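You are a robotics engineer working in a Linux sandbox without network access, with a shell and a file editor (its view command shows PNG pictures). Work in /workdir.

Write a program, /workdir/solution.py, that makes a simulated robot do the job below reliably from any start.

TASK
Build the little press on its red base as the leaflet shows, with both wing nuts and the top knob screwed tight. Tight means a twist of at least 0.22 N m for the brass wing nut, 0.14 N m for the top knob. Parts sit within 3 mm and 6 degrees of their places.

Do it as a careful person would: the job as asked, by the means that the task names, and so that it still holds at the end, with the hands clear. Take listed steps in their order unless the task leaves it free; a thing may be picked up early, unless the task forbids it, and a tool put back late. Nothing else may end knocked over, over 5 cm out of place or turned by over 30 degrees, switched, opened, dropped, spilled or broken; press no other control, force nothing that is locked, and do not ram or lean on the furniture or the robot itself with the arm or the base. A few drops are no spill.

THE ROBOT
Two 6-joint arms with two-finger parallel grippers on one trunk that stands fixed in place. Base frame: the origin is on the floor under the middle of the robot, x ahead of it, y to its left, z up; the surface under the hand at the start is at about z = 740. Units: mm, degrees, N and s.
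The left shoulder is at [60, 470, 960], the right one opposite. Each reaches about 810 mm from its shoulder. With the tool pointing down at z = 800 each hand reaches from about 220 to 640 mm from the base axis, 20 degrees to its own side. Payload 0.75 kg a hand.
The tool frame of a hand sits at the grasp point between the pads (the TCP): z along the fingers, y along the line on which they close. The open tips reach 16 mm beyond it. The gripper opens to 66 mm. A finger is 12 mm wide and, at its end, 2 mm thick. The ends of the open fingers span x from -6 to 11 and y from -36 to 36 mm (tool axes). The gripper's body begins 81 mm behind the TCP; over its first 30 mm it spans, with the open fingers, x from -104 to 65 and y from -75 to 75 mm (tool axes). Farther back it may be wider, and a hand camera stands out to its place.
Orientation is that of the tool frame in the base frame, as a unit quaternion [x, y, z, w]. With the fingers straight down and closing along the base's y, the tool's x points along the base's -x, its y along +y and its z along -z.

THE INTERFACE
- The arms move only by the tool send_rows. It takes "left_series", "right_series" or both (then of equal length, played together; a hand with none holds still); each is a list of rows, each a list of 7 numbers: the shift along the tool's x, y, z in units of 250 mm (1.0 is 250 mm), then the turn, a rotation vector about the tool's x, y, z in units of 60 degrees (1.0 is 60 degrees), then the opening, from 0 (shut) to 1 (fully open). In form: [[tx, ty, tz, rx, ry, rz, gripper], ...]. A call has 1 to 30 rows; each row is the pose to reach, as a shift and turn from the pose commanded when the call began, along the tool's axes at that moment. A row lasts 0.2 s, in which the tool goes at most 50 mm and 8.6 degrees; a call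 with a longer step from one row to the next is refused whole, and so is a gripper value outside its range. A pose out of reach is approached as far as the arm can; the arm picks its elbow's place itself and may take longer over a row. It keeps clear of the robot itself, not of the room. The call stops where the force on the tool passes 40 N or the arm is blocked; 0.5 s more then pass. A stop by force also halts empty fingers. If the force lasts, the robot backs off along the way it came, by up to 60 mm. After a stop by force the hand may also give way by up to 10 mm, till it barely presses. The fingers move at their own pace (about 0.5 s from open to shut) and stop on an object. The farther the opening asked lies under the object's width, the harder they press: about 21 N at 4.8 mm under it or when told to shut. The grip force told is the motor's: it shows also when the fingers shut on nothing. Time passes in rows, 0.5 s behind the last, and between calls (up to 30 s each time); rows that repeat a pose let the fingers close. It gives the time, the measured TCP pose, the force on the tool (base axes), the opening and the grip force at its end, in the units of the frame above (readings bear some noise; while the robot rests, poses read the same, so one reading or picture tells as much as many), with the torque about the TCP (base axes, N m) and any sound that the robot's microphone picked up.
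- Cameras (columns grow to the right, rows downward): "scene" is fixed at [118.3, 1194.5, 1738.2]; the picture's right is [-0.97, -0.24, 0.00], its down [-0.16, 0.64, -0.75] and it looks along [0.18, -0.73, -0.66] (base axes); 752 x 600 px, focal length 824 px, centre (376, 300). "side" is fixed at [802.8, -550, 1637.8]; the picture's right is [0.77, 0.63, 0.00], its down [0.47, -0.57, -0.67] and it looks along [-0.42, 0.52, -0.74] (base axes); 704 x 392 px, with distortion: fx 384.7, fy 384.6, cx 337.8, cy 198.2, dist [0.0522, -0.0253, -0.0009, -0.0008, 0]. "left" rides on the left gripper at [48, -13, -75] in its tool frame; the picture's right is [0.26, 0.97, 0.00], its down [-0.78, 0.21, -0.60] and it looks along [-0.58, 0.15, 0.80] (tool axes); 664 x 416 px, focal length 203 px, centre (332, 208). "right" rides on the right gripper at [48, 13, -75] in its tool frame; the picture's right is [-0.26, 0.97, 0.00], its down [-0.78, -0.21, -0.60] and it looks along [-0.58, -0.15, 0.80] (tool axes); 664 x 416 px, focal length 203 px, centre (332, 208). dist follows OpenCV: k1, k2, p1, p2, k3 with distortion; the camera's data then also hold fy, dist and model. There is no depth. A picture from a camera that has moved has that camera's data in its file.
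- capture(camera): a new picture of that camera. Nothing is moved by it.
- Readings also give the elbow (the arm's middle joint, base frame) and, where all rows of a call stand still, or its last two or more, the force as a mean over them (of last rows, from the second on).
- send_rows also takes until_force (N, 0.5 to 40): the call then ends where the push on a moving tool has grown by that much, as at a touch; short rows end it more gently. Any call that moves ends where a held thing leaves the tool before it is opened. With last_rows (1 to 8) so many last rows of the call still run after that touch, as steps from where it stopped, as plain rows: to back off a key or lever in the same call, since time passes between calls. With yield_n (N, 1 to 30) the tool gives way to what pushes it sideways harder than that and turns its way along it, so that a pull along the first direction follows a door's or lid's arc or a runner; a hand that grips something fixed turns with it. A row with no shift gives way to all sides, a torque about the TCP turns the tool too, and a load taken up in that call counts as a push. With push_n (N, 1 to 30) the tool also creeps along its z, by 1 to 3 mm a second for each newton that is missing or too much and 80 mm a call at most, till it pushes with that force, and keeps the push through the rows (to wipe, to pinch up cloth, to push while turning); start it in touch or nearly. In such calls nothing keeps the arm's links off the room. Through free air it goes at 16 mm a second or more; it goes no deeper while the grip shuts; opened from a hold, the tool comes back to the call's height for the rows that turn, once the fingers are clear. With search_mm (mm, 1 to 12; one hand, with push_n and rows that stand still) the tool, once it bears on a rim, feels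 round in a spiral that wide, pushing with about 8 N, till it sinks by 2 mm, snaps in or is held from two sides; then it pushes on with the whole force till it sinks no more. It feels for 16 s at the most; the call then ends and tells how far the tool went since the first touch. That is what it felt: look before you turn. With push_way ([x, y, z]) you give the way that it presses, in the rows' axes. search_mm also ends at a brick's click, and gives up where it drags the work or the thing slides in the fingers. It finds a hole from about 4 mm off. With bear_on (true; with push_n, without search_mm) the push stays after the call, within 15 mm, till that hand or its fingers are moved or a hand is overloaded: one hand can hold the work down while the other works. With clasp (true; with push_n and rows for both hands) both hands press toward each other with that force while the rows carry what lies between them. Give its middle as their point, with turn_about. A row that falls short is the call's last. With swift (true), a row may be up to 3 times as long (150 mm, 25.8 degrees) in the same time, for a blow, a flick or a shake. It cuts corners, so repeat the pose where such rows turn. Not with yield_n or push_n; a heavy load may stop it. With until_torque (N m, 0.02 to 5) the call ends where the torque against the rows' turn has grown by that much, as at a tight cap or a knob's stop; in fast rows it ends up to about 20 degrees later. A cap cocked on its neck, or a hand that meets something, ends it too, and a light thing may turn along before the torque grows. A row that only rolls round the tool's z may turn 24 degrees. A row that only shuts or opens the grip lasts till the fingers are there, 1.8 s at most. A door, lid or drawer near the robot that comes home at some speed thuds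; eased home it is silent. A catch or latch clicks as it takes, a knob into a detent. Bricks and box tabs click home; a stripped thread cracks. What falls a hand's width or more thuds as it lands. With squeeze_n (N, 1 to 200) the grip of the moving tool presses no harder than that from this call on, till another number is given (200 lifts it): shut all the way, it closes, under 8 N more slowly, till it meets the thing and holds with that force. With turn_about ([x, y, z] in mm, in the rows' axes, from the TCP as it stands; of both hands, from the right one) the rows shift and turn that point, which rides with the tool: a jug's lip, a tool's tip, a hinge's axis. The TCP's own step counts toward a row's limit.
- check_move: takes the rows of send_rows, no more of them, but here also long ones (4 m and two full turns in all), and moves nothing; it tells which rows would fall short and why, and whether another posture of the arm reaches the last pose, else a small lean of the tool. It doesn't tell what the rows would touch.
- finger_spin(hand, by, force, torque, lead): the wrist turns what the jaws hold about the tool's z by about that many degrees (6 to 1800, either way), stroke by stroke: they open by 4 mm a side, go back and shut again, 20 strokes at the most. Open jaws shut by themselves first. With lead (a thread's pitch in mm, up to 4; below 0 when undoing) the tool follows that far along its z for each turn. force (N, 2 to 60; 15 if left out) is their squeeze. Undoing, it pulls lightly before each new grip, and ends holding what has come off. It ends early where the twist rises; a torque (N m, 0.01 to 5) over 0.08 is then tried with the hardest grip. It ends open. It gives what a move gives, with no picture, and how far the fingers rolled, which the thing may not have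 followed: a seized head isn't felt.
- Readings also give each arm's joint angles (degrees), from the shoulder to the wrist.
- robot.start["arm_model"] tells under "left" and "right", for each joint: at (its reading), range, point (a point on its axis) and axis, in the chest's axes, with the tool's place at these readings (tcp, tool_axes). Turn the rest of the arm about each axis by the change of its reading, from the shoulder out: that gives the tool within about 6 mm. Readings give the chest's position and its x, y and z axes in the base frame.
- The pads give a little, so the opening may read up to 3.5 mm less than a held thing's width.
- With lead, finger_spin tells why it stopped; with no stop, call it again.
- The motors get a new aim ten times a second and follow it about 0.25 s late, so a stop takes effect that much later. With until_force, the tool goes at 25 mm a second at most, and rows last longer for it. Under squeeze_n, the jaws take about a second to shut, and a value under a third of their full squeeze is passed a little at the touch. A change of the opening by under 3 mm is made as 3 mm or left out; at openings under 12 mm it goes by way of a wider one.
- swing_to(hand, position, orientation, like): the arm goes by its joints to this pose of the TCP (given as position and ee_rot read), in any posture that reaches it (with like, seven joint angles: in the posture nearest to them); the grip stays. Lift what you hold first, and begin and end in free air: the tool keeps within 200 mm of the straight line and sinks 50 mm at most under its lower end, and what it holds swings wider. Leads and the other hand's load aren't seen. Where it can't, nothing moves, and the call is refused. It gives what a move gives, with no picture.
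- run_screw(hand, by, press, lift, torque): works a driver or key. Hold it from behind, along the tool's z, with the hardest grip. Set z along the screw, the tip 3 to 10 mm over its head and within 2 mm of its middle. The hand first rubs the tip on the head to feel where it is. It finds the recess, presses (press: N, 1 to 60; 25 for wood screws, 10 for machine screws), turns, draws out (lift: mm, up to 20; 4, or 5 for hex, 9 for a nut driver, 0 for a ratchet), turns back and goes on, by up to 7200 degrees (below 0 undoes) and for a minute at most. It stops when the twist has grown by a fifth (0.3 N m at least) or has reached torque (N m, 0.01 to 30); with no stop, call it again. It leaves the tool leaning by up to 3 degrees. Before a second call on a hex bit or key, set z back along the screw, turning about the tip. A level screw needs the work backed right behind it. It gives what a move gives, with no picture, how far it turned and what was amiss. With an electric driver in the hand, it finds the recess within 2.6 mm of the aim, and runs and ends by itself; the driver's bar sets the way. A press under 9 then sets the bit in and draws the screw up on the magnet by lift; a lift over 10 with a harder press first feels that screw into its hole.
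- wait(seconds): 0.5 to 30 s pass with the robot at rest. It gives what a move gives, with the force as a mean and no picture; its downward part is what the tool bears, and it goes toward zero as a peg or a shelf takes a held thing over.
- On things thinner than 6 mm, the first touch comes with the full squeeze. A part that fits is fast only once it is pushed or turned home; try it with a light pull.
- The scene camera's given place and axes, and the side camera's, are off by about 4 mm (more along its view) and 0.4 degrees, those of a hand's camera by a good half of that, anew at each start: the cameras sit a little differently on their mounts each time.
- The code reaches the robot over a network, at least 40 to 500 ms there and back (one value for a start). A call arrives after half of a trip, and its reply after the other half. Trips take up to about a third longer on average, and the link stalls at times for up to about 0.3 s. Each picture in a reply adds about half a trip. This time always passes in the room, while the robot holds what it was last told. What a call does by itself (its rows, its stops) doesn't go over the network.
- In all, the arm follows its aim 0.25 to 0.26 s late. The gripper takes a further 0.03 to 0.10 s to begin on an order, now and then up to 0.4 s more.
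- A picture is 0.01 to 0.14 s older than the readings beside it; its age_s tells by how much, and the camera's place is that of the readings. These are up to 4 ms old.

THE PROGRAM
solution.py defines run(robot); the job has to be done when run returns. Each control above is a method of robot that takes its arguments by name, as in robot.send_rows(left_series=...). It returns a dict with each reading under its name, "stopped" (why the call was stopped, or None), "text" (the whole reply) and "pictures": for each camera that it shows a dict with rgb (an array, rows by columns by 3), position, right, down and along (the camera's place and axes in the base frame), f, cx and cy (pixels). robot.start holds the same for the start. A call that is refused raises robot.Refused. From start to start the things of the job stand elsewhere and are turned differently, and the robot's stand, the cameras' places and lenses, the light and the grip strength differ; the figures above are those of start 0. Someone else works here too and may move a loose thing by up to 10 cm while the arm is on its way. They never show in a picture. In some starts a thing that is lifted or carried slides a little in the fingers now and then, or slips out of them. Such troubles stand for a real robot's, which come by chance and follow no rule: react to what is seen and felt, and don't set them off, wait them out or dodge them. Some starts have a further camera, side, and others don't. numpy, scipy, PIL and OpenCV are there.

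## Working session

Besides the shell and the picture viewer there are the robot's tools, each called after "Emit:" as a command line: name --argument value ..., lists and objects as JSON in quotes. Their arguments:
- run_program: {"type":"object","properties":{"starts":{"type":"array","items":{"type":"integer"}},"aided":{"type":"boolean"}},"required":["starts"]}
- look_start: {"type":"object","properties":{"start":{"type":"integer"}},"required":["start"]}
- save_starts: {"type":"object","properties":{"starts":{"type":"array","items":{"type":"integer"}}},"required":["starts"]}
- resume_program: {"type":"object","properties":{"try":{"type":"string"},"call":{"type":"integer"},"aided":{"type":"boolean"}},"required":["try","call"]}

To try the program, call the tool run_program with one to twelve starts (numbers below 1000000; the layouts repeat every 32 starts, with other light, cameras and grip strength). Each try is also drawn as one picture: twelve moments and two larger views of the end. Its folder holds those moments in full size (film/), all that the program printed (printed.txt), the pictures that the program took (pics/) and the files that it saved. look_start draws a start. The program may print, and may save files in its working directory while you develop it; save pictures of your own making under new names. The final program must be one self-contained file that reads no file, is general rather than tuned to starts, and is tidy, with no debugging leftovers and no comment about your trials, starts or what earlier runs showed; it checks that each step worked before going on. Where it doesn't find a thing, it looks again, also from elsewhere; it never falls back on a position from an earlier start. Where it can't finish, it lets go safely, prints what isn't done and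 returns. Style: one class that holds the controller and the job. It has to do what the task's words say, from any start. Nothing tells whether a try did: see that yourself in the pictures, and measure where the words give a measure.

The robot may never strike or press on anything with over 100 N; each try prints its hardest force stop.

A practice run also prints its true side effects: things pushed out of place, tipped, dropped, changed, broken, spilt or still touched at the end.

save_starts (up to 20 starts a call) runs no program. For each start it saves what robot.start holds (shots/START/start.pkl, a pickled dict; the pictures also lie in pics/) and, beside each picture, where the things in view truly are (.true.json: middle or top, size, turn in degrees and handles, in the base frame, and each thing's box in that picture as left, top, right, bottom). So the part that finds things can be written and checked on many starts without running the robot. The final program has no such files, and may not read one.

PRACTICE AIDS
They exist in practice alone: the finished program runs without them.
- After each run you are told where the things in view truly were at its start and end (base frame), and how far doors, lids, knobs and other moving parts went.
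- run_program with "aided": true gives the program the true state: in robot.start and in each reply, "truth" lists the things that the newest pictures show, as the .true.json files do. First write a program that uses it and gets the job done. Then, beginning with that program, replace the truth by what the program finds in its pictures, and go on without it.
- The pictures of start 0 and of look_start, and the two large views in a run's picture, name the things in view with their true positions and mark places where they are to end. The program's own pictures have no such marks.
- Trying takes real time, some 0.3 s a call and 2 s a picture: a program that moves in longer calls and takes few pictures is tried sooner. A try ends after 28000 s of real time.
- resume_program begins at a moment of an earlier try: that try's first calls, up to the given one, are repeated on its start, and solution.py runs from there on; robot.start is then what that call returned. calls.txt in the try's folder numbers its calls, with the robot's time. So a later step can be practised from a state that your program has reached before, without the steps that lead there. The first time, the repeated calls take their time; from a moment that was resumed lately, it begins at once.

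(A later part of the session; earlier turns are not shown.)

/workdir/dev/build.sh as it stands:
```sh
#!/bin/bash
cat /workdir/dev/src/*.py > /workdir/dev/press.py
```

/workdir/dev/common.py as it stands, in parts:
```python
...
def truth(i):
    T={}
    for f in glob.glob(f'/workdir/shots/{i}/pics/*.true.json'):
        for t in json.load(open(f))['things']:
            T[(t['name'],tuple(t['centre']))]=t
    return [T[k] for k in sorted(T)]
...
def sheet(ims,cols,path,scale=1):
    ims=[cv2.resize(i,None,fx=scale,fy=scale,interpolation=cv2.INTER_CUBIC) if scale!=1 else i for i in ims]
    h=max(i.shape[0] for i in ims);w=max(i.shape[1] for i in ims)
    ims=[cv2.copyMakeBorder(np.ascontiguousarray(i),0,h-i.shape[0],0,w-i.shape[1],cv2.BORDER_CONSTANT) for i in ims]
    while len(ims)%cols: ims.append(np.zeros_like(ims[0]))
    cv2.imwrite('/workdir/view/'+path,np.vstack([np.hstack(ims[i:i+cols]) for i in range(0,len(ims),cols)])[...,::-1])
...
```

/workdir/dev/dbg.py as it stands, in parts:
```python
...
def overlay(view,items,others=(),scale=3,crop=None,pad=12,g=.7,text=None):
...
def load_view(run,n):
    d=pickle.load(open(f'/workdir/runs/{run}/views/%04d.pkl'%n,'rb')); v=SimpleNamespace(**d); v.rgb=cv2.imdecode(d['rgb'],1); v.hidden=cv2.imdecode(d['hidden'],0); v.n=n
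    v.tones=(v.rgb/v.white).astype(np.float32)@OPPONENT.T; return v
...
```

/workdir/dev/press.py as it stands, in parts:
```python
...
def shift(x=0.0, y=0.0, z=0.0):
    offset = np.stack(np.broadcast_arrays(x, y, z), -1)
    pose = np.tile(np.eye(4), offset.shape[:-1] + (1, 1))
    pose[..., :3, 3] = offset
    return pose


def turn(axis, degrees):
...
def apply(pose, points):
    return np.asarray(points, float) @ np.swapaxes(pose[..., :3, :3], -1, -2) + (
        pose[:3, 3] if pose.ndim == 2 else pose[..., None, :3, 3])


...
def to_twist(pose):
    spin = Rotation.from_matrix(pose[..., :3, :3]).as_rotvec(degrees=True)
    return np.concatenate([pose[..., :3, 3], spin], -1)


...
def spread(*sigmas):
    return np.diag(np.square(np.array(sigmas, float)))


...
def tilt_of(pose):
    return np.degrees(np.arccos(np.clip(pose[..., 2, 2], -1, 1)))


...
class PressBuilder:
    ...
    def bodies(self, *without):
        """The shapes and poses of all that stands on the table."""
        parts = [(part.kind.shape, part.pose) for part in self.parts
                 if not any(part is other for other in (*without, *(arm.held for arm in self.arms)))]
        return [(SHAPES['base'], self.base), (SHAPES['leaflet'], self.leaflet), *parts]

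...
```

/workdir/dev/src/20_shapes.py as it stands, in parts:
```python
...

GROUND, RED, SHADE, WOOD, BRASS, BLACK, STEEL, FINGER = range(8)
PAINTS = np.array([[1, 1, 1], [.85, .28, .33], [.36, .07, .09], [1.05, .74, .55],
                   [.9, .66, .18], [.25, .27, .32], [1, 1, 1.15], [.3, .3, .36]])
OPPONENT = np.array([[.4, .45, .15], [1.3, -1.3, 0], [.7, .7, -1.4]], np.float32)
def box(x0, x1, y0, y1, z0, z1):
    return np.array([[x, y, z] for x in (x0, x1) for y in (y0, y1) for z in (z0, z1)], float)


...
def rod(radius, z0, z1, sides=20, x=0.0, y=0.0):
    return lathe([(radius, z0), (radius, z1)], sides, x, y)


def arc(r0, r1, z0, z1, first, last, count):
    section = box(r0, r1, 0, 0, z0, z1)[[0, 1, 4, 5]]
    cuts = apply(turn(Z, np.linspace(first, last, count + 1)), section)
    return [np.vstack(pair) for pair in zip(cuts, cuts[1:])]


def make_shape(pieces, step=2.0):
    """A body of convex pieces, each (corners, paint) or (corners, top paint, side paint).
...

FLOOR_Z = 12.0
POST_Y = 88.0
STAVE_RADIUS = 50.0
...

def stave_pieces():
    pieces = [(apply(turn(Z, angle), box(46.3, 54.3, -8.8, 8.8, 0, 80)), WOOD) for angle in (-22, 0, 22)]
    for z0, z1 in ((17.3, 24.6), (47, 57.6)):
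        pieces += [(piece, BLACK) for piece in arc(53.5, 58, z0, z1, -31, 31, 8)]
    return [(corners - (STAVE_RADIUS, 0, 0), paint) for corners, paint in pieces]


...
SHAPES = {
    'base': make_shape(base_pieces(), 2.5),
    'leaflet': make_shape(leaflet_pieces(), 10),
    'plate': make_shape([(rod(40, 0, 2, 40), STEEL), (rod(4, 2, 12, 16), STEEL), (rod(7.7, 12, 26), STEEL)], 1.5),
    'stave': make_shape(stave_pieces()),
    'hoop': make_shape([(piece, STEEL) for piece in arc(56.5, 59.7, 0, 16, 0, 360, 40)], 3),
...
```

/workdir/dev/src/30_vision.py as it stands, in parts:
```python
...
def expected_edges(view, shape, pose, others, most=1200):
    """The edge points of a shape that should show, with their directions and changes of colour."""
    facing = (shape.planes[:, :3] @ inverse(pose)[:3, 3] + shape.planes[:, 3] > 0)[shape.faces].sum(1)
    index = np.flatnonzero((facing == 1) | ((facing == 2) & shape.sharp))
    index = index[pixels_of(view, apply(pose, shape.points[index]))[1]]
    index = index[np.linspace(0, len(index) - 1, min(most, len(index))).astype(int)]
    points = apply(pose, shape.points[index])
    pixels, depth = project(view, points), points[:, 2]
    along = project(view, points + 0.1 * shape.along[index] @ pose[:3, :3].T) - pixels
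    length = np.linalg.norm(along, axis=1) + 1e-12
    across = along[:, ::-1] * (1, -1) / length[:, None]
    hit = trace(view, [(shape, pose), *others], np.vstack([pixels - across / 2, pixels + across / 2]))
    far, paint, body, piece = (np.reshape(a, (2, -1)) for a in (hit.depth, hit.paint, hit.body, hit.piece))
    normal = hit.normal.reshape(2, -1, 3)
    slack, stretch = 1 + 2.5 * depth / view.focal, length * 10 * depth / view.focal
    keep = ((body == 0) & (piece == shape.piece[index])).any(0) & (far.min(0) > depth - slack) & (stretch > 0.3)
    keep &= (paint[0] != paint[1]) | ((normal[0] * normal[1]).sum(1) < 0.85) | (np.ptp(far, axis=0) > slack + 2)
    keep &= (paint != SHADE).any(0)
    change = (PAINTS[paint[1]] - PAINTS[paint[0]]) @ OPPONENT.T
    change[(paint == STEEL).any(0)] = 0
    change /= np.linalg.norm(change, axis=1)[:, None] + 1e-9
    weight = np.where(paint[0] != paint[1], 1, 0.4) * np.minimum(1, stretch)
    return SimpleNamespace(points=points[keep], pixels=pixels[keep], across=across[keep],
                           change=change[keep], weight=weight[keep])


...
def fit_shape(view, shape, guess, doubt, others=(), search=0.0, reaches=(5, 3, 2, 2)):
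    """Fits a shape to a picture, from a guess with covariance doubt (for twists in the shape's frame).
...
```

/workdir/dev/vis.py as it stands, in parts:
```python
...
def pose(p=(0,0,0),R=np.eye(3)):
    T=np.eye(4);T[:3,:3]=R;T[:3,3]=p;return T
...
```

```bash
cd /workdir/dev; cat > t21.py <<'E'
from dbg import *
from scipy import ndimage as ni
for n,c in ((28,(471.5,291)),(30,(471.5,291)),(53,(410.1,55.2))):
    v=load_view('011_start0',n); g=v.rgb.astype(np.float32).mean(2)
    d=(cv2.GaussianBlur(g,(0,0),2.2)-cv2.GaussianBlur(g,(0,0),.7))/cv2.GaussianBlur(g,(0,0),2.2)
    m=(d==ni.maximum_filter(d,3))&(d>.05)&(v.hidden==0); r,cc=np.nonzero(m)
    ok=(r>1)&(r<414)&(cc>1)&(cc<662); r,cc=r[ok],cc[ok]
    dx=.5*(d[r,cc-1]-d[r,cc+1])/(d[r,cc-1]-2*d[r,cc]+d[r,cc+1]); dy=.5*(d[r-1,cc]-d[r+1,cc])/(d[r-1,cc]-2*d[r,cc]+d[r+1,cc])
    rays=np.c_[(np.c_[cc+dx,r+dy]-v.centre)/v.focal,np.ones(len(r))]@v.pose[:3,:3].T
    z=(744 if n<50 else 758); P=v.pose[:3,3]+rays*((z-v.pose[2,3])/rays[:,2])[:,None]; P=P[:,:2]
    P=P[np.linalg.norm(P-c,axis=1)<35]
    best=max(((np.abs(np.exp(2j*np.pi*np.linalg.norm(P-(c[0]+a,c[1]+b),axis=1)/s).sum()),a,b,s) for a in np.arange(-4,4,.2) for b in np.arange(-4,4,.2) for s in np.arange(4,6,.1)))
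    c=np.add(c,best[1:3]); R=np.linalg.norm(P-c,axis=1); A=np.degrees(np.arctan2(*(P-c).T[::-1]))
    print(n,len(P),np.round(best,2),c)
    Rs=np.sort(R); groups=np.split(Rs,np.flatnonzero(np.diff(Rs)>1.2)+1)
    for gr in groups:
        a=np.sort(A[(R>=gr[0])&(R<=gr[-1])]); print('  r %.2f +-%.2f n %d'%(gr.mean(),gr.std(),len(gr)), 'step %.1f'%np.median(np.diff(a)) if len(a)>2 else '',a.round(0)[:40])
E
python t21.py; cat joint.py | head -80; cat geo.py
```

```text
28 135 [122.77   1.2    2.6    5.  ] [472.7 293.6]
  r 3.64 +-0.53 n 2  [-111.   89.]
  r 5.39 +-0.00 n 1  [149.]
  r 7.24 +-0.00 n 1  [13.]
  r 10.86 +-0.12 n 8 step 30.1 [-165.  -14.   16.   46.   75.  105.  135.  165.]
  r 13.11 +-0.49 n 3 step 55.0 [-146. -136.  -36.]
  r 16.00 +-0.26 n 20 step 18.0 [-177. -160. -141. -123. -105.  -86.  -68.  -51.  -33.  -14.    4.   22.   40.   57.   75.   94.  111.  129.  147.  165.]
  r 20.87 +-0.09 n 28 step 12.9 [-169. -157. -144. -131. -118. -105.  -92.  -79.  -66.  -53.  -40.  -27.  -15.   -2.   11.   24.   37.   50.   63.   75.   88.  101.  113.  126.  139.  152.  165.  178.]
  r 25.87 +-0.11 n 32 step 11.3 [-173. -161. -150. -139. -128. -116. -105.  -94.  -82.  -71.  -60.  -48.  -37.  -26.  -15.   -3.    8.   19.   30.   41.   53.   64.   75.   86.   98.  109.  120.  131.  142.  153.  165.  176.]
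  r 30.87 +-0.10 n 40 step 9.0 [-177. -168. -159. -150. -141. -132. -123. -114. -105.  -96.  -87.  -78.  -69.  -60.  -51.  -42.  -33.  -24.  -15.   -6.    3.   12.   21.   31.   39.   48.   57.   66.   75.   84.   93.  102.  111.
  120.  129.  138.  147.  156.  165.  174.]
30 126 [116.41   1.2    2.8    5.  ] [472.7 293.8]
  r 0.76 +-0.00 n 1  [87.]
  r 4.40 +-0.56 n 3 step 90.8 [ -3. 141. 178.]
  r 6.82 +-0.30 n 4 step 51.3 [-114.  -90.  -15.   36.]
  r 10.91 +-0.44 n 12 step 30.0 [-165. -148.  -54.  -47.  -39.  -15.   15.   45.   75.  105.  135.  165.]
  r 15.92 +-0.27 n 18 step 18.0 [-177. -159. -141. -131. -127.  -51.  -34.  -15.    3.   21.   39.   57.   75.   93.  111.  129.  147.  165.]
  r 20.82 +-0.04 n 26 step 12.9 [-156. -143. -131. -118. -105.  -92.  -79.  -67.  -53.  -41.  -28.  -15.   -2.   11.   23.   37.   49.   62.   75.   88.  101.  114.  127.  139.  152.  165.]
  r 25.77 +-0.08 n 28 step 11.2 [-139. -128. -116. -105.  -94.  -82.  -71.  -60.  -49.  -38.  -26.  -15.   -4.    8.   19.   30.   41.   52.   64.   75.   86.   98.  109.  120.  131.  143.  154.  165.]
  r 30.74 +-0.07 n 34 step 9.0 [-141. -132. -123. -114. -105.  -96.  -87.  -78.  -69.  -60.  -51.  -42.  -15.   -6.    3.   12.   21.   30.   39.   48.   57.   66.   75.   84.   93.  102.  111.  120.  129.  138.  147.  156.  165.
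  174.]
53 124 [109.75   0.     1.2    4.9 ] [410.1  56.4]
  r 3.98 +-0.84 n 5 step 87.7 [-171.  -37.    5.  147.  176.]
  r 7.65 +-0.24 n 4 step 45.6 [-140.  -95.  -78.  -25.]
  r 10.85 +-0.06 n 9 step 29.9 [-152.  -31.   -1.   30.   60.   90.  119.  149.  178.]
  r 15.83 +-0.07 n 16 step 18.1 [-163. -146. -127.  -37.  -19.   -1.   18.   35.   54.   71.   89.  107.  125.  143.  160.  179.]
  r 20.81 +-0.18 n 25 step 12.9 [-168. -155. -117. -104.  -80.  -65.  -53.  -39.  -27.  -14.   -1.   12.   25.   38.   51.   63.   76.   89.  102.  115.  127.  140.  153.  166.  179.]
  r 25.68 +-0.08 n 29 step 11.3 [-170. -159. -114. -103.  -91.  -80.  -68.  -57.  -46.  -35.  -24.  -12.   -1.   10.   22.   33.   44.   55.   67.   78.   89.  100.  112.  123.  134.  145.  156.  168.  179.]
  r 30.65 +-0.06 n 36 step 9.0 [-172. -163. -154. -109. -100.  -91.  -82.  -73.  -64.  -55.  -46.  -37.  -28.  -19.  -10.   -1.    8.   17.   26.   35.   44.   53.   62.   71.   80.   89.   98.  107.  116.  125.  134.  143.  152.
  161.  170.  179.]
from geo import *
import time
np.set_printoptions(suppress=True,linewidth=200)
MAKE=dict(base=base,stave=stave,beam=beam,wheel=wheel,nut=nut,knob=knob,hoop=hoop,plate=plate)
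def kind(n): return [k for k in MAKE if k in n][0]
def seen(v,C,objs,shapes):
    out=[]
    for j,(k,W) in enumerate(objs):
        T=inv(C)@W; P=app(T,shapes[k].verts)
        if (P[:,2]>15).any() and v.inside(v.project(P[P[:,2]>15])).any(): out.append((j,shapes[k],T))
    return out
def scene_edges(v,C,objs,shapes,reach,most=500):
    S=seen(v,C,objs,shapes); out=[]
    for j,sh,T in S:
        idx,u,n,e,w=outline(v,sh,T,[(s,t) for i,s,t in S if i!=j],most)
        if len(idx)<5: continue
        d,q=find_edges(v,u,n,e,reach); P=app(T,sh.points[idx])
        w=w*np.minimum(1,2*v.f/P[:,2])
        out.append((j,T,idx,P,n,d,w,q))
    return out
def fit_camera(v,C,objs,shapes,reaches):
    for reach in reaches:
        E=scene_edges(v,C,objs,shapes,reach,200)
        if not E: return C,0,np.eye(6)
        P,n,d,w,q=[np.concatenate([e[k] for e in E]) for k in(3,4,5,6,7)]; J=jac(v,P,n,np.zeros(3)); x=np.zeros(6)
        for it in range(8):
            r=d-J@x; W=w*q/(1+(r/(.3*reach))**2)**2; H=J.T@(J*W[:,None])+np.diag(1/np.array([8,8,8,3,3,3.])**2); x=np.linalg.solve(H,J.T@(W*d))
        C=C@inv(twist(x))
    return C,(w*q*np.exp(-.5*(r/.7)**2)).sum()/w.sum(),H
def joint(views,Cs,objs,W0,par,free,reach):
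    shapes={k:Shape(MAKE[k](par[k]),2) for k in MAKE}; col={}; dP={}; N=0
    for k in MAKE:
        col[k]=N+np.arange(len(free[k])); N+=len(free[k]); sh=shapes[k]
        dP[k]=np.array([(sh.place(np.vstack([p[0] for p in MAKE[k]({**par[k],a:par[k][a]+.01})]))-sh.points)/.01 for a in free[k]])
    n0=N; N+=3*len(objs); n1=N; N+=6*len(views); data=[]
    for i,(v,C) in enumerate(zip(views,Cs)):
        for j,T,idx,P,n,d,w,q in scene_edges(v,C,objs,shapes,reach):
            k=objs[j][0]; J=jac(v,P,n,np.zeros(3)); G=np.einsum('knj,nj->nk',dP[k][:,idx]@T[:3,:3].T,J[:,:3])
            Jo=jac(v,P,n,T[:3,3]); Jo=np.c_[Jo[:,:3]@C[:3,:3].T,Jo[:,3:]@C[:3,:3].T][:,[0,1,5]]
            data.append((np.r_[col[k],n0+3*j+np.arange(3),n1+6*i+np.arange(6)],np.c_[G,Jo,J],d,w*q))
    pw=np.r_[np.full(n0,1/1.),np.concatenate([[1e-3]*3 if k=='base' else [20,20,20] for k,_ in objs]),np.tile([.02,.02,.02,.2,.2,.2],len(views))]
    x0=np.zeros(N)
    for j,(k,W) in enumerate(objs): x0[n0+3*j:n0+3*j+3]=np.r_[W0[j][:2,3]-W[:2,3],untwist(pose(R=W0[j][:3,:3]@W[:3,:3].T))[5]]
    x=np.zeros(N)
    for it in range(8):
        H=np.diag(pw); g=pw*x0
        for ix,A,d,w in data:
            r=d-A@x[ix]; W=w/(1+(r/(.3*reach))**2)**2; H[np.ix_(ix,ix)]+=A.T@(A*W[:,None]); g[ix]+=A.T@(W*d)
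        x=np.linalg.solve(H,g)
    for k in MAKE:
        for a,dx in zip(free[k],x[col[k]]): par[k][a]=round(float(par[k][a]+dx),2)
    for j,(k,W) in enumerate(objs):
        a=x[n0+3*j:n0+3*j+3]; objs[j]=(k,nudge(W,np.array([a[0],a[1],0,0,0,a[2]]),W[:3,3].copy()))
    for i in range(len(views)): Cs[i]=Cs[i]@inv(twist(x[n1+6*i:n1+6*i+6]))
def handviews(L):
    out=[]
    for r in L:
        if r['cam'] in('left','right'):
            v=View(r['pictures'][r['cam']]); darkmask(v); v.r={k:x for k,x in r.items() if k!='pictures'}; out.append(v)
    return out
def first_camera(v,objs,shapes):
    best=[]
    S=sorted(seen(v,v.T,objs,shapes),key=lambda s:-np.ptp(s[1].verts,axis=0).max()/np.linalg.norm(s[2][:3,3]))[:3]
    for j,sh,T in S:
        T2,s=shift_search(v,sh,T,24); C=objs[j][1]@inv(T2); best.append(fit_camera(v,C,objs,shapes,(10,6,4,2))[:2])
    return max(best,key=lambda b:b[1]) if best else (v.T,0)
from vis import *
from common import *
from scipy.sparse import lil_matrix
def bundle(make,par,free,obs,rounds=(3,2,2,1.5,1.5),verbose=True,step=2.5):
    """obs: list of [view,T,others]; refines par[free] and poses"""
    for reach in rounds:
        sh=Shape(make(par),step); dP=[]
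        for k in free:
            q=dict(par); q[k]+=.01; dP.append((sh.place(np.vstack([p[0] for p in make(q)]))-sh.points)/.01)
        dP=np.array(dP); data=[]
        for v,T,oth in obs:
            idx,u,n,e,w=outline(v,sh,T,oth,most=2000); d,q=find_edges(v,u,n,e,reach); J=jac(v,app(T,sh.points[idx]),n,T[:3,3])
            data.append((d,w*q,J,np.einsum('knj,nj->nk',dP[:,idx]@T[:3,:3].T,J[:,:3])))
        m=len(free); N=m+6*len(obs); x=np.zeros(N)
        for it in range(8):
            H=np.diag(np.r_[np.full(m,1/2.**2),np.full(N-m,1/10**2)]); g=np.zeros(N)
            for i,(d,w,J,G) in enumerate(data):
                ix=np.r_[np.arange(m),m+6*i+np.arange(6)]; A=np.c_[G,J]; r=d-A@x[ix]; W=w/(1+(r/(.3*reach))**2)**2
                H[np.ix_(ix,ix)]+=A.T@(A*W[:,None]); g[ix]+=A.T@(W*d)
            x=np.linalg.solve(H,g)
        for k,dx in zip(free,x): par[k]=round(float(par[k]+dx),2)
        for i,o in enumerate(obs): o[1]=nudge(o[1],x[m+6*i:m+6*i+6],o[1][:3,3].copy())
    sd=np.sqrt(np.diag(np.linalg.inv(H))[:m])
    if verbose: print(' '.join('%s=%.2f(%.2f)'%(k,par[k],s) for k,s in zip(free,sd)))
    return Shape(make(par),step)
FING=None
def darkmask(v):
    m=(v.img[...,0]<.5)&(np.abs(v.img[...,1])<.07)&(v.img[...,2]<.03)
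    m=cv2.morphologyEx(m.astype(np.uint8),cv2.MORPH_OPEN,np.ones((3,3)))
    n,lab=cv2.connectedComponents(m); keep=np.isin(lab,[l for l in (lab[400,60],lab[400,600]) if l>0])
    v.blocked=cv2.dilate(keep.astype(np.uint8),np.ones((7,7)))>0
def base(p):
    g=type('G',(),p); out=[(lathe([(g.rf,g.z0),(g.rf,g.zf)],32),DEEP)]
    a=180/g.n
    out+=[(v,RED,DEEP) for v in arc(rect(g.ri,g.ro,g.zf,g.zr),-g.ra,g.ra,16)]
    for k in range(5):
        out+=[(v,RED,DEEP) for v in arc(rect(g.a0,g.a1,g.zf,g.za),72*k-g.aa,72*k+g.aa,6)]
        out+=[(v,RED,DEEP) for v in arc(rect(g.b0,g.b1,g.zf,g.zb),72*k-g.ab,72*k+g.ab,6)]
    for s in(-1,1):
        out.append((box(-g.ew,g.ew,s*65,s*g.el,0,g.eh),RED,DEEP))
        out.append((lathe([(g.pr,g.eh),(g.pr,g.ph)],16,0,(0,s*g.py)),STEEL))
        out.append((lathe([(g.sr,g.ph),(g.sr,g.sh-2),(g.sr-1.5,g.sh)],16,0,(0,s*g.py)),STEEL))
        out.append((box(-g.sl,-g.ri+1,s*g.s0,s*g.s1,g.zf,g.sz),RED,DEEP))
    out.append((box(-g.sl,-g.ri+1,-g.s1,g.s1,g.sb,g.zf),DEEP))
    return out
BP=dict(n=16,ro=73,ri=69,z0=0,zf=16,zr=27,a0=41,a1=44,za=22,aa=26,b0=54,b1=58,zb=22,ab=26,ew=16,el=120,eh=10,pr=7,py=88,ph=140,sr=4,sh=175,sl=95,s0=9,s1=12,sz=23,sb=12)

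def stave(p):
    g=type('G',(),p); out=[]
    for a in(-g.da,0,g.da):
        sec=[(g.r0,0),(g.r1,0),(g.r1,g.zc),(g.rc,80),(g.ri,80),(g.r0,g.zi)]
        out.append((np.array([[r,y,z] for r,z in sec for y in(-g.w,g.w)])@Rz(a).T,WOOD))
    for z0,z1 in((g.b0,g.b1),(g.b2,g.b3)):
        out+=[(v,BLACK) for v in arc(rect(g.r1-1,g.rb,z0,z1),-g.ba,g.ba,8)]
    return [(v-[49,0,0],*m) for v,*m in out]
SP=dict(da=24,r0=45,r1=53,zc=72,rc=49,ri=45.5,zi=78,w=9.3,b0=16,b1=26,b2=48,b3=58,rb=56,ba=32)
def beam(p):
    g=type('G',(),p)
    out=[(lathe([(g.dr,0),(g.dr,g.dh)],32),WOOD),(box(-g.l,g.l,-g.w,g.w,g.z0,g.z1),WOOD),(lathe([(g.cr,g.dh),(g.cr,g.ch)],20),BLACK),
         (lathe([(g.sr,g.ch),(g.sr,g.k0)],16),STEEL),(lathe([(g.nr,g.z1),(g.nr,g.nh)],20),BRASS),(lathe([(g.kr,g.k0),(g.kr,g.k1)],20),STEEL),
         (box(-g.q,g.q,-g.q,g.q,g.k1,g.q1),STEEL),(lathe([(g.tr,g.q1),(g.tr,g.t1)],12),STEEL)]
    out+=[(lathe([(g.hr,g.z1-1),(g.hr,g.z1+.05)],16,0,(s*g.hx,0)),BLACK) for s in(-1,1)]
    return out
MP=dict(dr=43,dh=12,l=105,w=15,z0=52,z1=72,cr=12,ch=20,sr=6,k0=88,k1=91,nr=12,nh=76,kr=9,q=5,q1=104,tr=3,t1=115,hr=4.5,hx=86)
def wheel(p):
    g=type('G',(),p)
    out=[(v,RED) for v in arc([(g.ri,0),(g.ro,0),(g.ro,g.zo),(g.rt,g.h),(g.ri,g.h)],0,360,24)]
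    for k in range(4):
        out+=[(box(g.q,g.hb,-g.hb,g.hb,0,g.hh)@Rz(90*k).T,RED),(box(g.hb,g.ri+1,-g.sw,g.sw,g.s0,g.s1)@Rz(90*k).T,RED)]
    return out
WP=dict(ri=35,ro=45,zo=9,rt=43,h=12,q=5.5,hb=11,hh=12,sw=3.5,s0=2,s1=9)
def nut(p):
    g=type('G',(),p)
    out=[(lathe([(g.r,0),(g.r1,g.h)],20),BRASS)]
    w=[(g.x0,g.z0),(g.x1,g.z1),(g.x2,g.z2),(g.x3,g.z3),(g.x4,g.z4),(g.x5,g.z5),(g.x6,g.z6)]
    out+=[(np.array([[s*x,y,z] for x,z in w for y in(-g.t,g.t)]),BRASS) for s in(-1,1)]
    return out
NP=dict(r=9,r1=9,h=13,t=2,x0=8,z0=2,x1=16,z1=5,x2=21,z2=12,x3=21,z3=19,x4=18,z4=23,x5=13,z5=22,x6=8,z6=13)
def knob(p):
    g=type('G',(),p)
    return [(lathe([(g.r,g.z0),(g.r,22)],24),BLACK),(lathe([(g.s,0),(g.s,g.z0)],16),BRASS)]
KP=dict(r=13.6,z0=10,s=7)
def hoop(p):
    g=type('G',(),p)
    return [(v,STEEL) for v in arc([(g.rb,0),(g.ro,0),(g.ro,g.h),(g.ri,g.h)],0,360,40)]
HP=dict(ri=56,rb=56,ro=59.5,h=16)
def plate(p):
    g=type('G',(),p)
    return [(lathe([(g.r,0),(g.r,g.h)],40),STEEL),(lathe([(g.s,g.h),(g.s,g.z0)],16),STEEL),(lathe([(g.k,g.z0),(g.k,g.z1)],20),STEEL)]
PP=dict(r=40,h=2,s=4,z0=14,k=7,z1=27)
BP=dict(n=16,ro=75,ri=69.6,z0=0,zf=12,zr=24.4,a0=40.9,a1=44.7,za=17.5,aa=26.1,b0=55.2,b1=60.5,zb=19.7,ab=26.2,ew=15.8,el=120.5,eh=8,pr=6.9,py=88.2,ph=121.5,sr=3.3,sh=153,sl=97.4,s0=9.2,s1=12.4,sz=20.4,sb=7.4,rf=73.3,ra=172.5)
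def logs(*names):
    return [r for n in names for r in pickle.load(open(f'/workdir/runs/{n}/log.pkl','rb'))]
def tpose(t):
    c=np.array(t['centre'],float); R=Rz(t['yaw'])
    if 'nut' in t['name']:
        R=R@Rx(t['tilt']); return pose(c-R@[0,0,11.5],R)
    c[2]=t['foot_top_z'][0]
    return pose(c,R)
```

```bash
cd /workdir/dev; python - <<'E'
from dbg import *
for t in truth(0): print(t)
E
python show.py 011_start0 38 40 raw crop=130,0,400,150 cols=2 size=800; python show.py 011_start0 87 89 58 raw cols=3 size=700 out=b
```

```text
{'name': 'brass wing nut', 'centre': [377.0, -133.0, 749.0], 'size': [42.0, 18.0, 23.0], 'yaw': 135.0, 'tilt': 90, 'foot_top_z': [740.0, 758.0], 'box': [124, 56, 146, 77]}
{'name': 'brass wing nut', 'centre': [549.0, 5.0, 749.0], 'size': [42.0, 18.0, 23.0], 'yaw': -129.0, 'tilt': 90, 'foot_top_z': [740.0, 758.0]}
{'name': 'drain plate', 'centre': [471.0, 288.0, 753.0], 'size': [80.0, 80.0, 27.0], 'yaw': -15.0, 'tilt': 0, 'foot_top_z': [740.0, 767.0], 'box': [314, 152, 347, 183]}
{'name': 'hand wheel', 'centre': [476.0, -106.0, 746.0], 'size': [90.0, 90.0, 12.0], 'yaw': 157.0, 'tilt': 0, 'foot_top_z': [740.0, 752.0], 'box': [136, 99, 182, 141]}
{'name': 'press beam', 'centre': [602.0, -274.0, 797.0], 'size': [210.0, 86.0, 115.0], 'yaw': -86.0, 'tilt': 0, 'foot_top_z': [740.0, 855.0], 'box': [82, 135, 103, 142]}
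{'name': 'press hoop', 'centre': [361.0, -326.0, 748.0], 'size': [119.0, 119.0, 16.0], 'yaw': -128.0, 'tilt': 0, 'foot_top_z': [740.0, 756.0], 'box': [0, 0, 61, 60]}
{'name': 'stave panel', 'centre': [258.0, 379.0, 780.0], 'size': [19.0, 61.0, 80.0], 'yaw': 150.0, 'tilt': 0, 'foot_top_z': [740.0, 820.0], 'box': [394, 68, 426, 101]}
{'name': 'stave panel', 'centre': [270.0, 28.0, 780.0], 'size': [19.0, 61.0, 80.0], 'yaw': -128.0, 'tilt': 0, 'foot_top_z': [740.0, 820.0], 'box': [184, 0, 234, 41]}
{'name': 'stave panel', 'centre': [285.0, 105.0, 780.0], 'size': [19.0, 61.0, 80.0], 'yaw': -111.0, 'tilt': 0, 'foot_top_z': [740.0, 820.0], 'box': [241, 27, 274, 68]}
{'name': 'stave panel', 'centre': [296.0, 545.0, 780.0], 'size': [19.0, 61.0, 80.0], 'yaw': 10.0, 'tilt': 0, 'foot_top_z': [740.0, 820.0], 'box': [454, 122, 506, 141]}
{'name': 'stave panel', 'centre': [517.0, 142.0, 780.0], 'size': [19.0, 61.0, 80.0], 'yaw': -66.0, 'tilt': 0, 'foot_top_z': [740.0, 820.0], 'box': [256, 157, 276, 194]}
{'name': 'top knob', 'centre': [515.0, -244.0, 751.0], 'size': [28.0, 28.0, 22.0], 'yaw': 50.0, 'tilt': 0, 'foot_top_z': [740.0, 762.0], 'box': [83, 114, 104, 129]}
```

View /workdir/view/a.png

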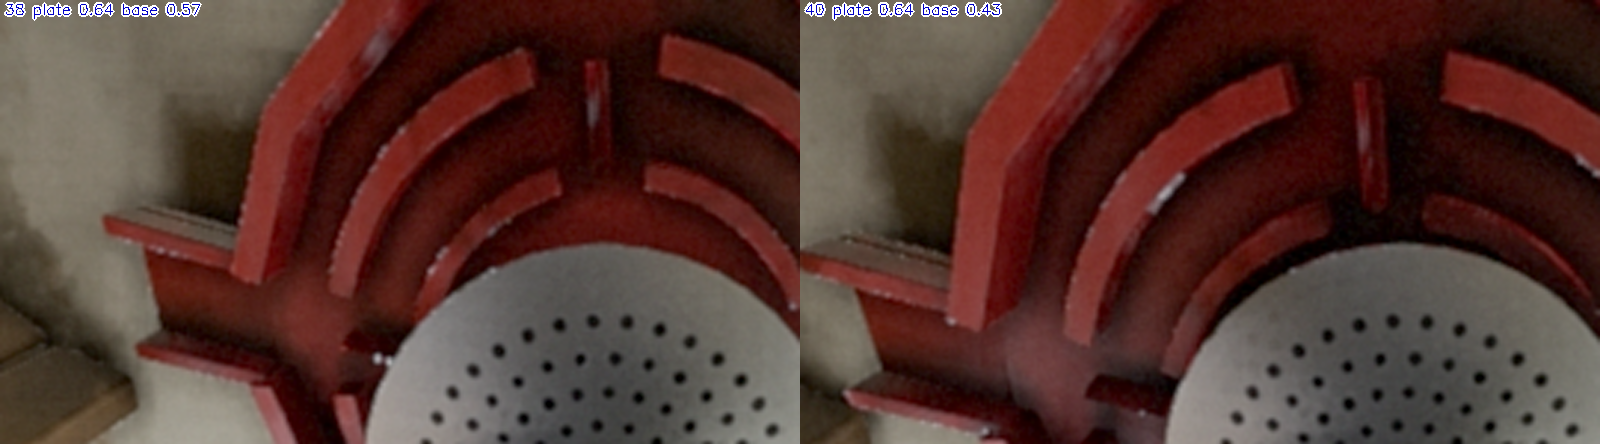

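```bash
cd /workdir/dev; python - <<'E'
import re
p='src/20_shapes.py'; s=open(p).read()
s=s.replace("GROUND, RED, SHADE, WOOD, BRASS, BLACK, STEEL, FINGER = range(8)","GROUND, RED, SHADE, WOOD, BRASS, BLACK, STEEL, FINGER, HOLE = range(9)")
s=s.replace("[1, 1, 1.15], [.3, .3, .36]])","[1, 1, 1.15], [.3, .3, .36], [.3, .3, .35]])")
s=s.replace("FLOOR_Z = 12.0","FLOOR_Z = 14.0")
s=s.replace('''def stave_pieces():
    pieces = [(apply(turn(Z, angle), box(46.3, 54.3, -8.8, 8.8, 0, 80)), WOOD) for angle in (-22, 0, 22)]
    for z0, z1 in ((17.3, 24.6), (47, 57.6)):
        pieces += [(piece, BLACK) for piece in arc(53.5, 58, z0, z1, -31, 31, 8)]
    return [(corners - (STAVE_RADIUS, 0, 0), paint) for corners, paint in pieces]
''','''def plate_pieces():
    radii = [ring + side for ring in (31, 26, 21, 16, 11) for side in (0.8, -0.8)]
    holes = [(rod(radius, 2, 3.02 + 0.02 * k, 24), STEEL if k % 2 else HOLE) for k, radius in enumerate(radii)]
    return holes + [(rod(40, 0, 3, 40), STEEL), (rod(4, 3, 13, 16), STEEL), (rod(7.7, 13, 27), STEEL)]


def stave_pieces():
    slat = [(box(46.3, 54.3, -8.8, 8.8, 0, 80), WOOD),
            (box(54.3, 56.3, -10.5, 10.5, 17.3, 24.6), BLACK), (box(54.3, 56.3, -10.5, 10.5, 47, 57.6), BLACK)]
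    return [(apply(shift(-STAVE_RADIUS) @ turn(Z, angle), corners), paint)
            for angle in (-22, 0, 22) for corners, paint in slat]
''')
s=s.replace("make_shape([(rod(40, 0, 2, 40), STEEL), (rod(4, 2, 12, 16), STEEL), (rod(7.7, 12, 26), STEEL)], 1.5)","make_shape(plate_pieces(), 1.5)")
open(p,'w').write(s)
p='src/30_vision.py'; s=open(p).read()
s=s.replace("change[(paint == STEEL).any(0)] = 0","change[(paint == STEEL).any(0) & (paint != HOLE).all(0)] = 0")
open(p,'w').write(s)
E
./build.sh; cat > t22.py <<'E'
from dbg import *
ims=[]
for n in (28,30,36,38,40,53):
    v=load_view('011_start0',n); f=[f for f in v.fits if f[0]=='plate'][0]
    g=f[1] if n in(28,53) else f[2]
    for d in ((0,0,0),(5,-6,3),(-7,3,-3)):
        t=time.time(); r=fit_shape(v,SHAPES['plate'],shift(*d)@g,spread(6,6,3,.7,.7,1) if n in(28,30,53) else spread(6,6,3,6,6,1),[(SHAPES['base'],v.bodies[0][1])],20,(4,3,2,2))
        print(n,'q%.2f w%d'%(r.quality,r.weight),r.pose[:3,3],'tilt %.1f'%tilt_of(r.pose),'%.2fs'%(time.time()-t))
    ims.append(overlay(v,[(SHAPES['plate'],r.pose)],[],520))
sheet(ims,3,'a.png')
E
python t22.py
```

```text
28 q0.55 w1082 [472.72 293.7  740.89] tilt 0.2 0.17s
28 q0.55 w1081 [472.72 293.7  740.93] tilt 0.2 0.16s
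28 q0.55 w1082 [472.72 293.69 740.86] tilt 0.2 0.16s
30 q0.13 w1059 [465.42 301.08 728.33] tilt 0.6 0.17s
30 q0.18 w1059 [475.89 296.71 730.02] tilt 0.8 0.17s
30 q0.17 w1063 [470.94 296.79 727.93] tilt 0.6 0.16s
36 q0.41 w585 [473.56 294.78 754.08] tilt 7.2 0.15s
36 q0.41 w585 [473.55 294.78 754.14] tilt 7.2 0.15s
36 q0.41 w585 [473.55 294.77 754.05] tilt 7.2 0.15s
38 q0.43 w582 [408.81  54.11 792.4 ] tilt 0.5 0.32s
38 q0.43 w582 [408.8   54.13 792.47] tilt 0.5 0.32s
38 q0.43 w580 [408.8   54.12 792.38] tilt 0.5 0.34s
40 q0.42 w584 [411.62  57.06 771.27] tilt 1.4 0.32s
40 q0.42 w586 [411.61  57.07 771.29] tilt 1.4 0.33s
40 q0.42 w584 [411.61  57.06 771.24] tilt 1.4 0.32s
53 q0.65 w883 [410.14  55.95 754.13] tilt 0.3 0.35s
53 q0.65 w883 [410.14  55.96 754.17] tilt 0.2 0.37s
53 q0.65 w886 [410.14  55.94 754.1 ] tilt 0.3 0.36s
```

View /workdir/view/a.png

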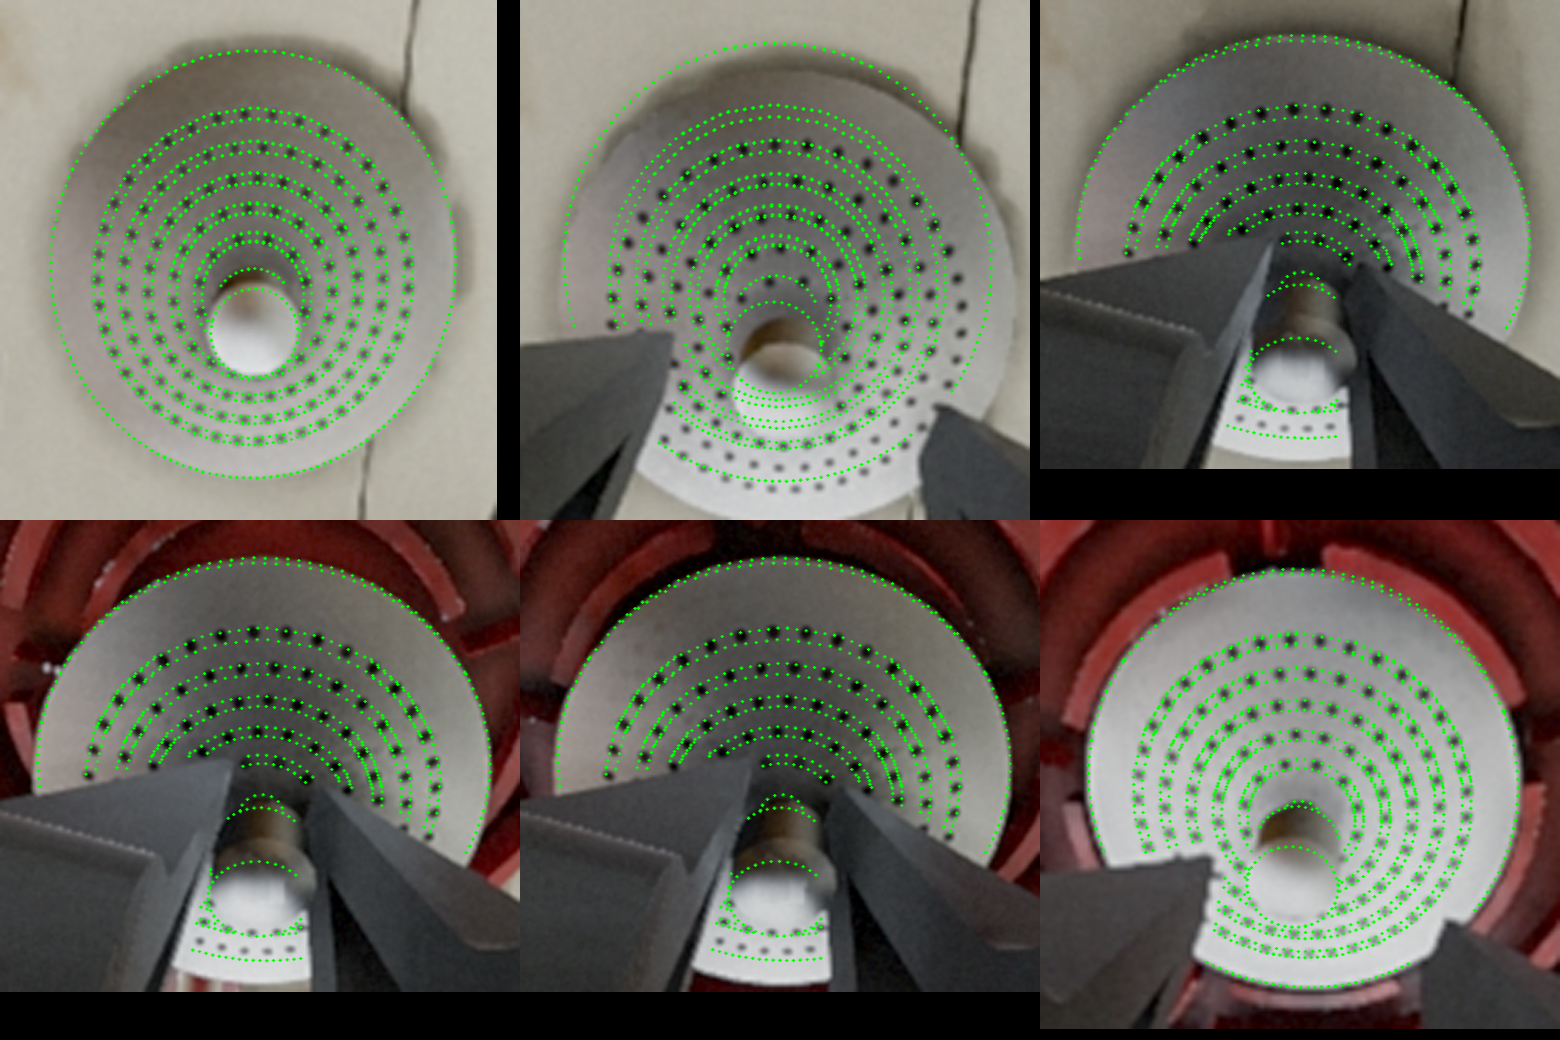

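```bash
cd /workdir/dev; cat > t22.py <<'E'
from dbg import *
ims=[]
for n,g in ((30,shift(472.7,293.7,741)),(36,shift(473.5,294.5,756))):
    v=load_view('011_start0',n)
    for d in ((0,0,0),(3,-3,2),(-3,3,-2)):
        t=time.time(); r=fit_shape(v,SHAPES['plate'],shift(*d)@g,spread(6,6,3,.7,.7,1) if n in(28,30,53) else spread(6,6,3,2,2,1),[(SHAPES['base'],v.bodies[0][1])],10,(3,2,2))
        print(n,'q%.2f w%d'%(r.quality,r.weight),r.pose[:3,3],to_twist(r.pose)[3:],'tilt %.1f'%tilt_of(r.pose),'%.2fs'%(time.time()-t))
    ims.append(overlay(v,[(SHAPES['plate'],r.pose)],[],700))
sheet(ims,3,'a.png')
E
python t22.py
```

```text
30 q0.54 w1009 [472.71 293.56 740.51] [-0.1  -0.16 -0.05] tilt 0.2 0.14s
30 q0.54 w1009 [472.71 293.56 740.52] [-0.09 -0.16 -0.06] tilt 0.2 0.13s
30 q0.54 w1009 [472.71 293.56 740.5 ] [-0.12 -0.17 -0.07] tilt 0.2 0.13s
36 q0.48 w666 [473.45 294.28 756.31] [ 0.18  0.07 -0.08] tilt 0.2 0.14s
36 q0.48 w666 [473.45 294.28 756.32] [ 0.2   0.07 -0.07] tilt 0.2 0.13s
36 q0.48 w667 [473.45 294.27 756.3 ] [ 0.17  0.06 -0.1 ] tilt 0.2 0.14s
```

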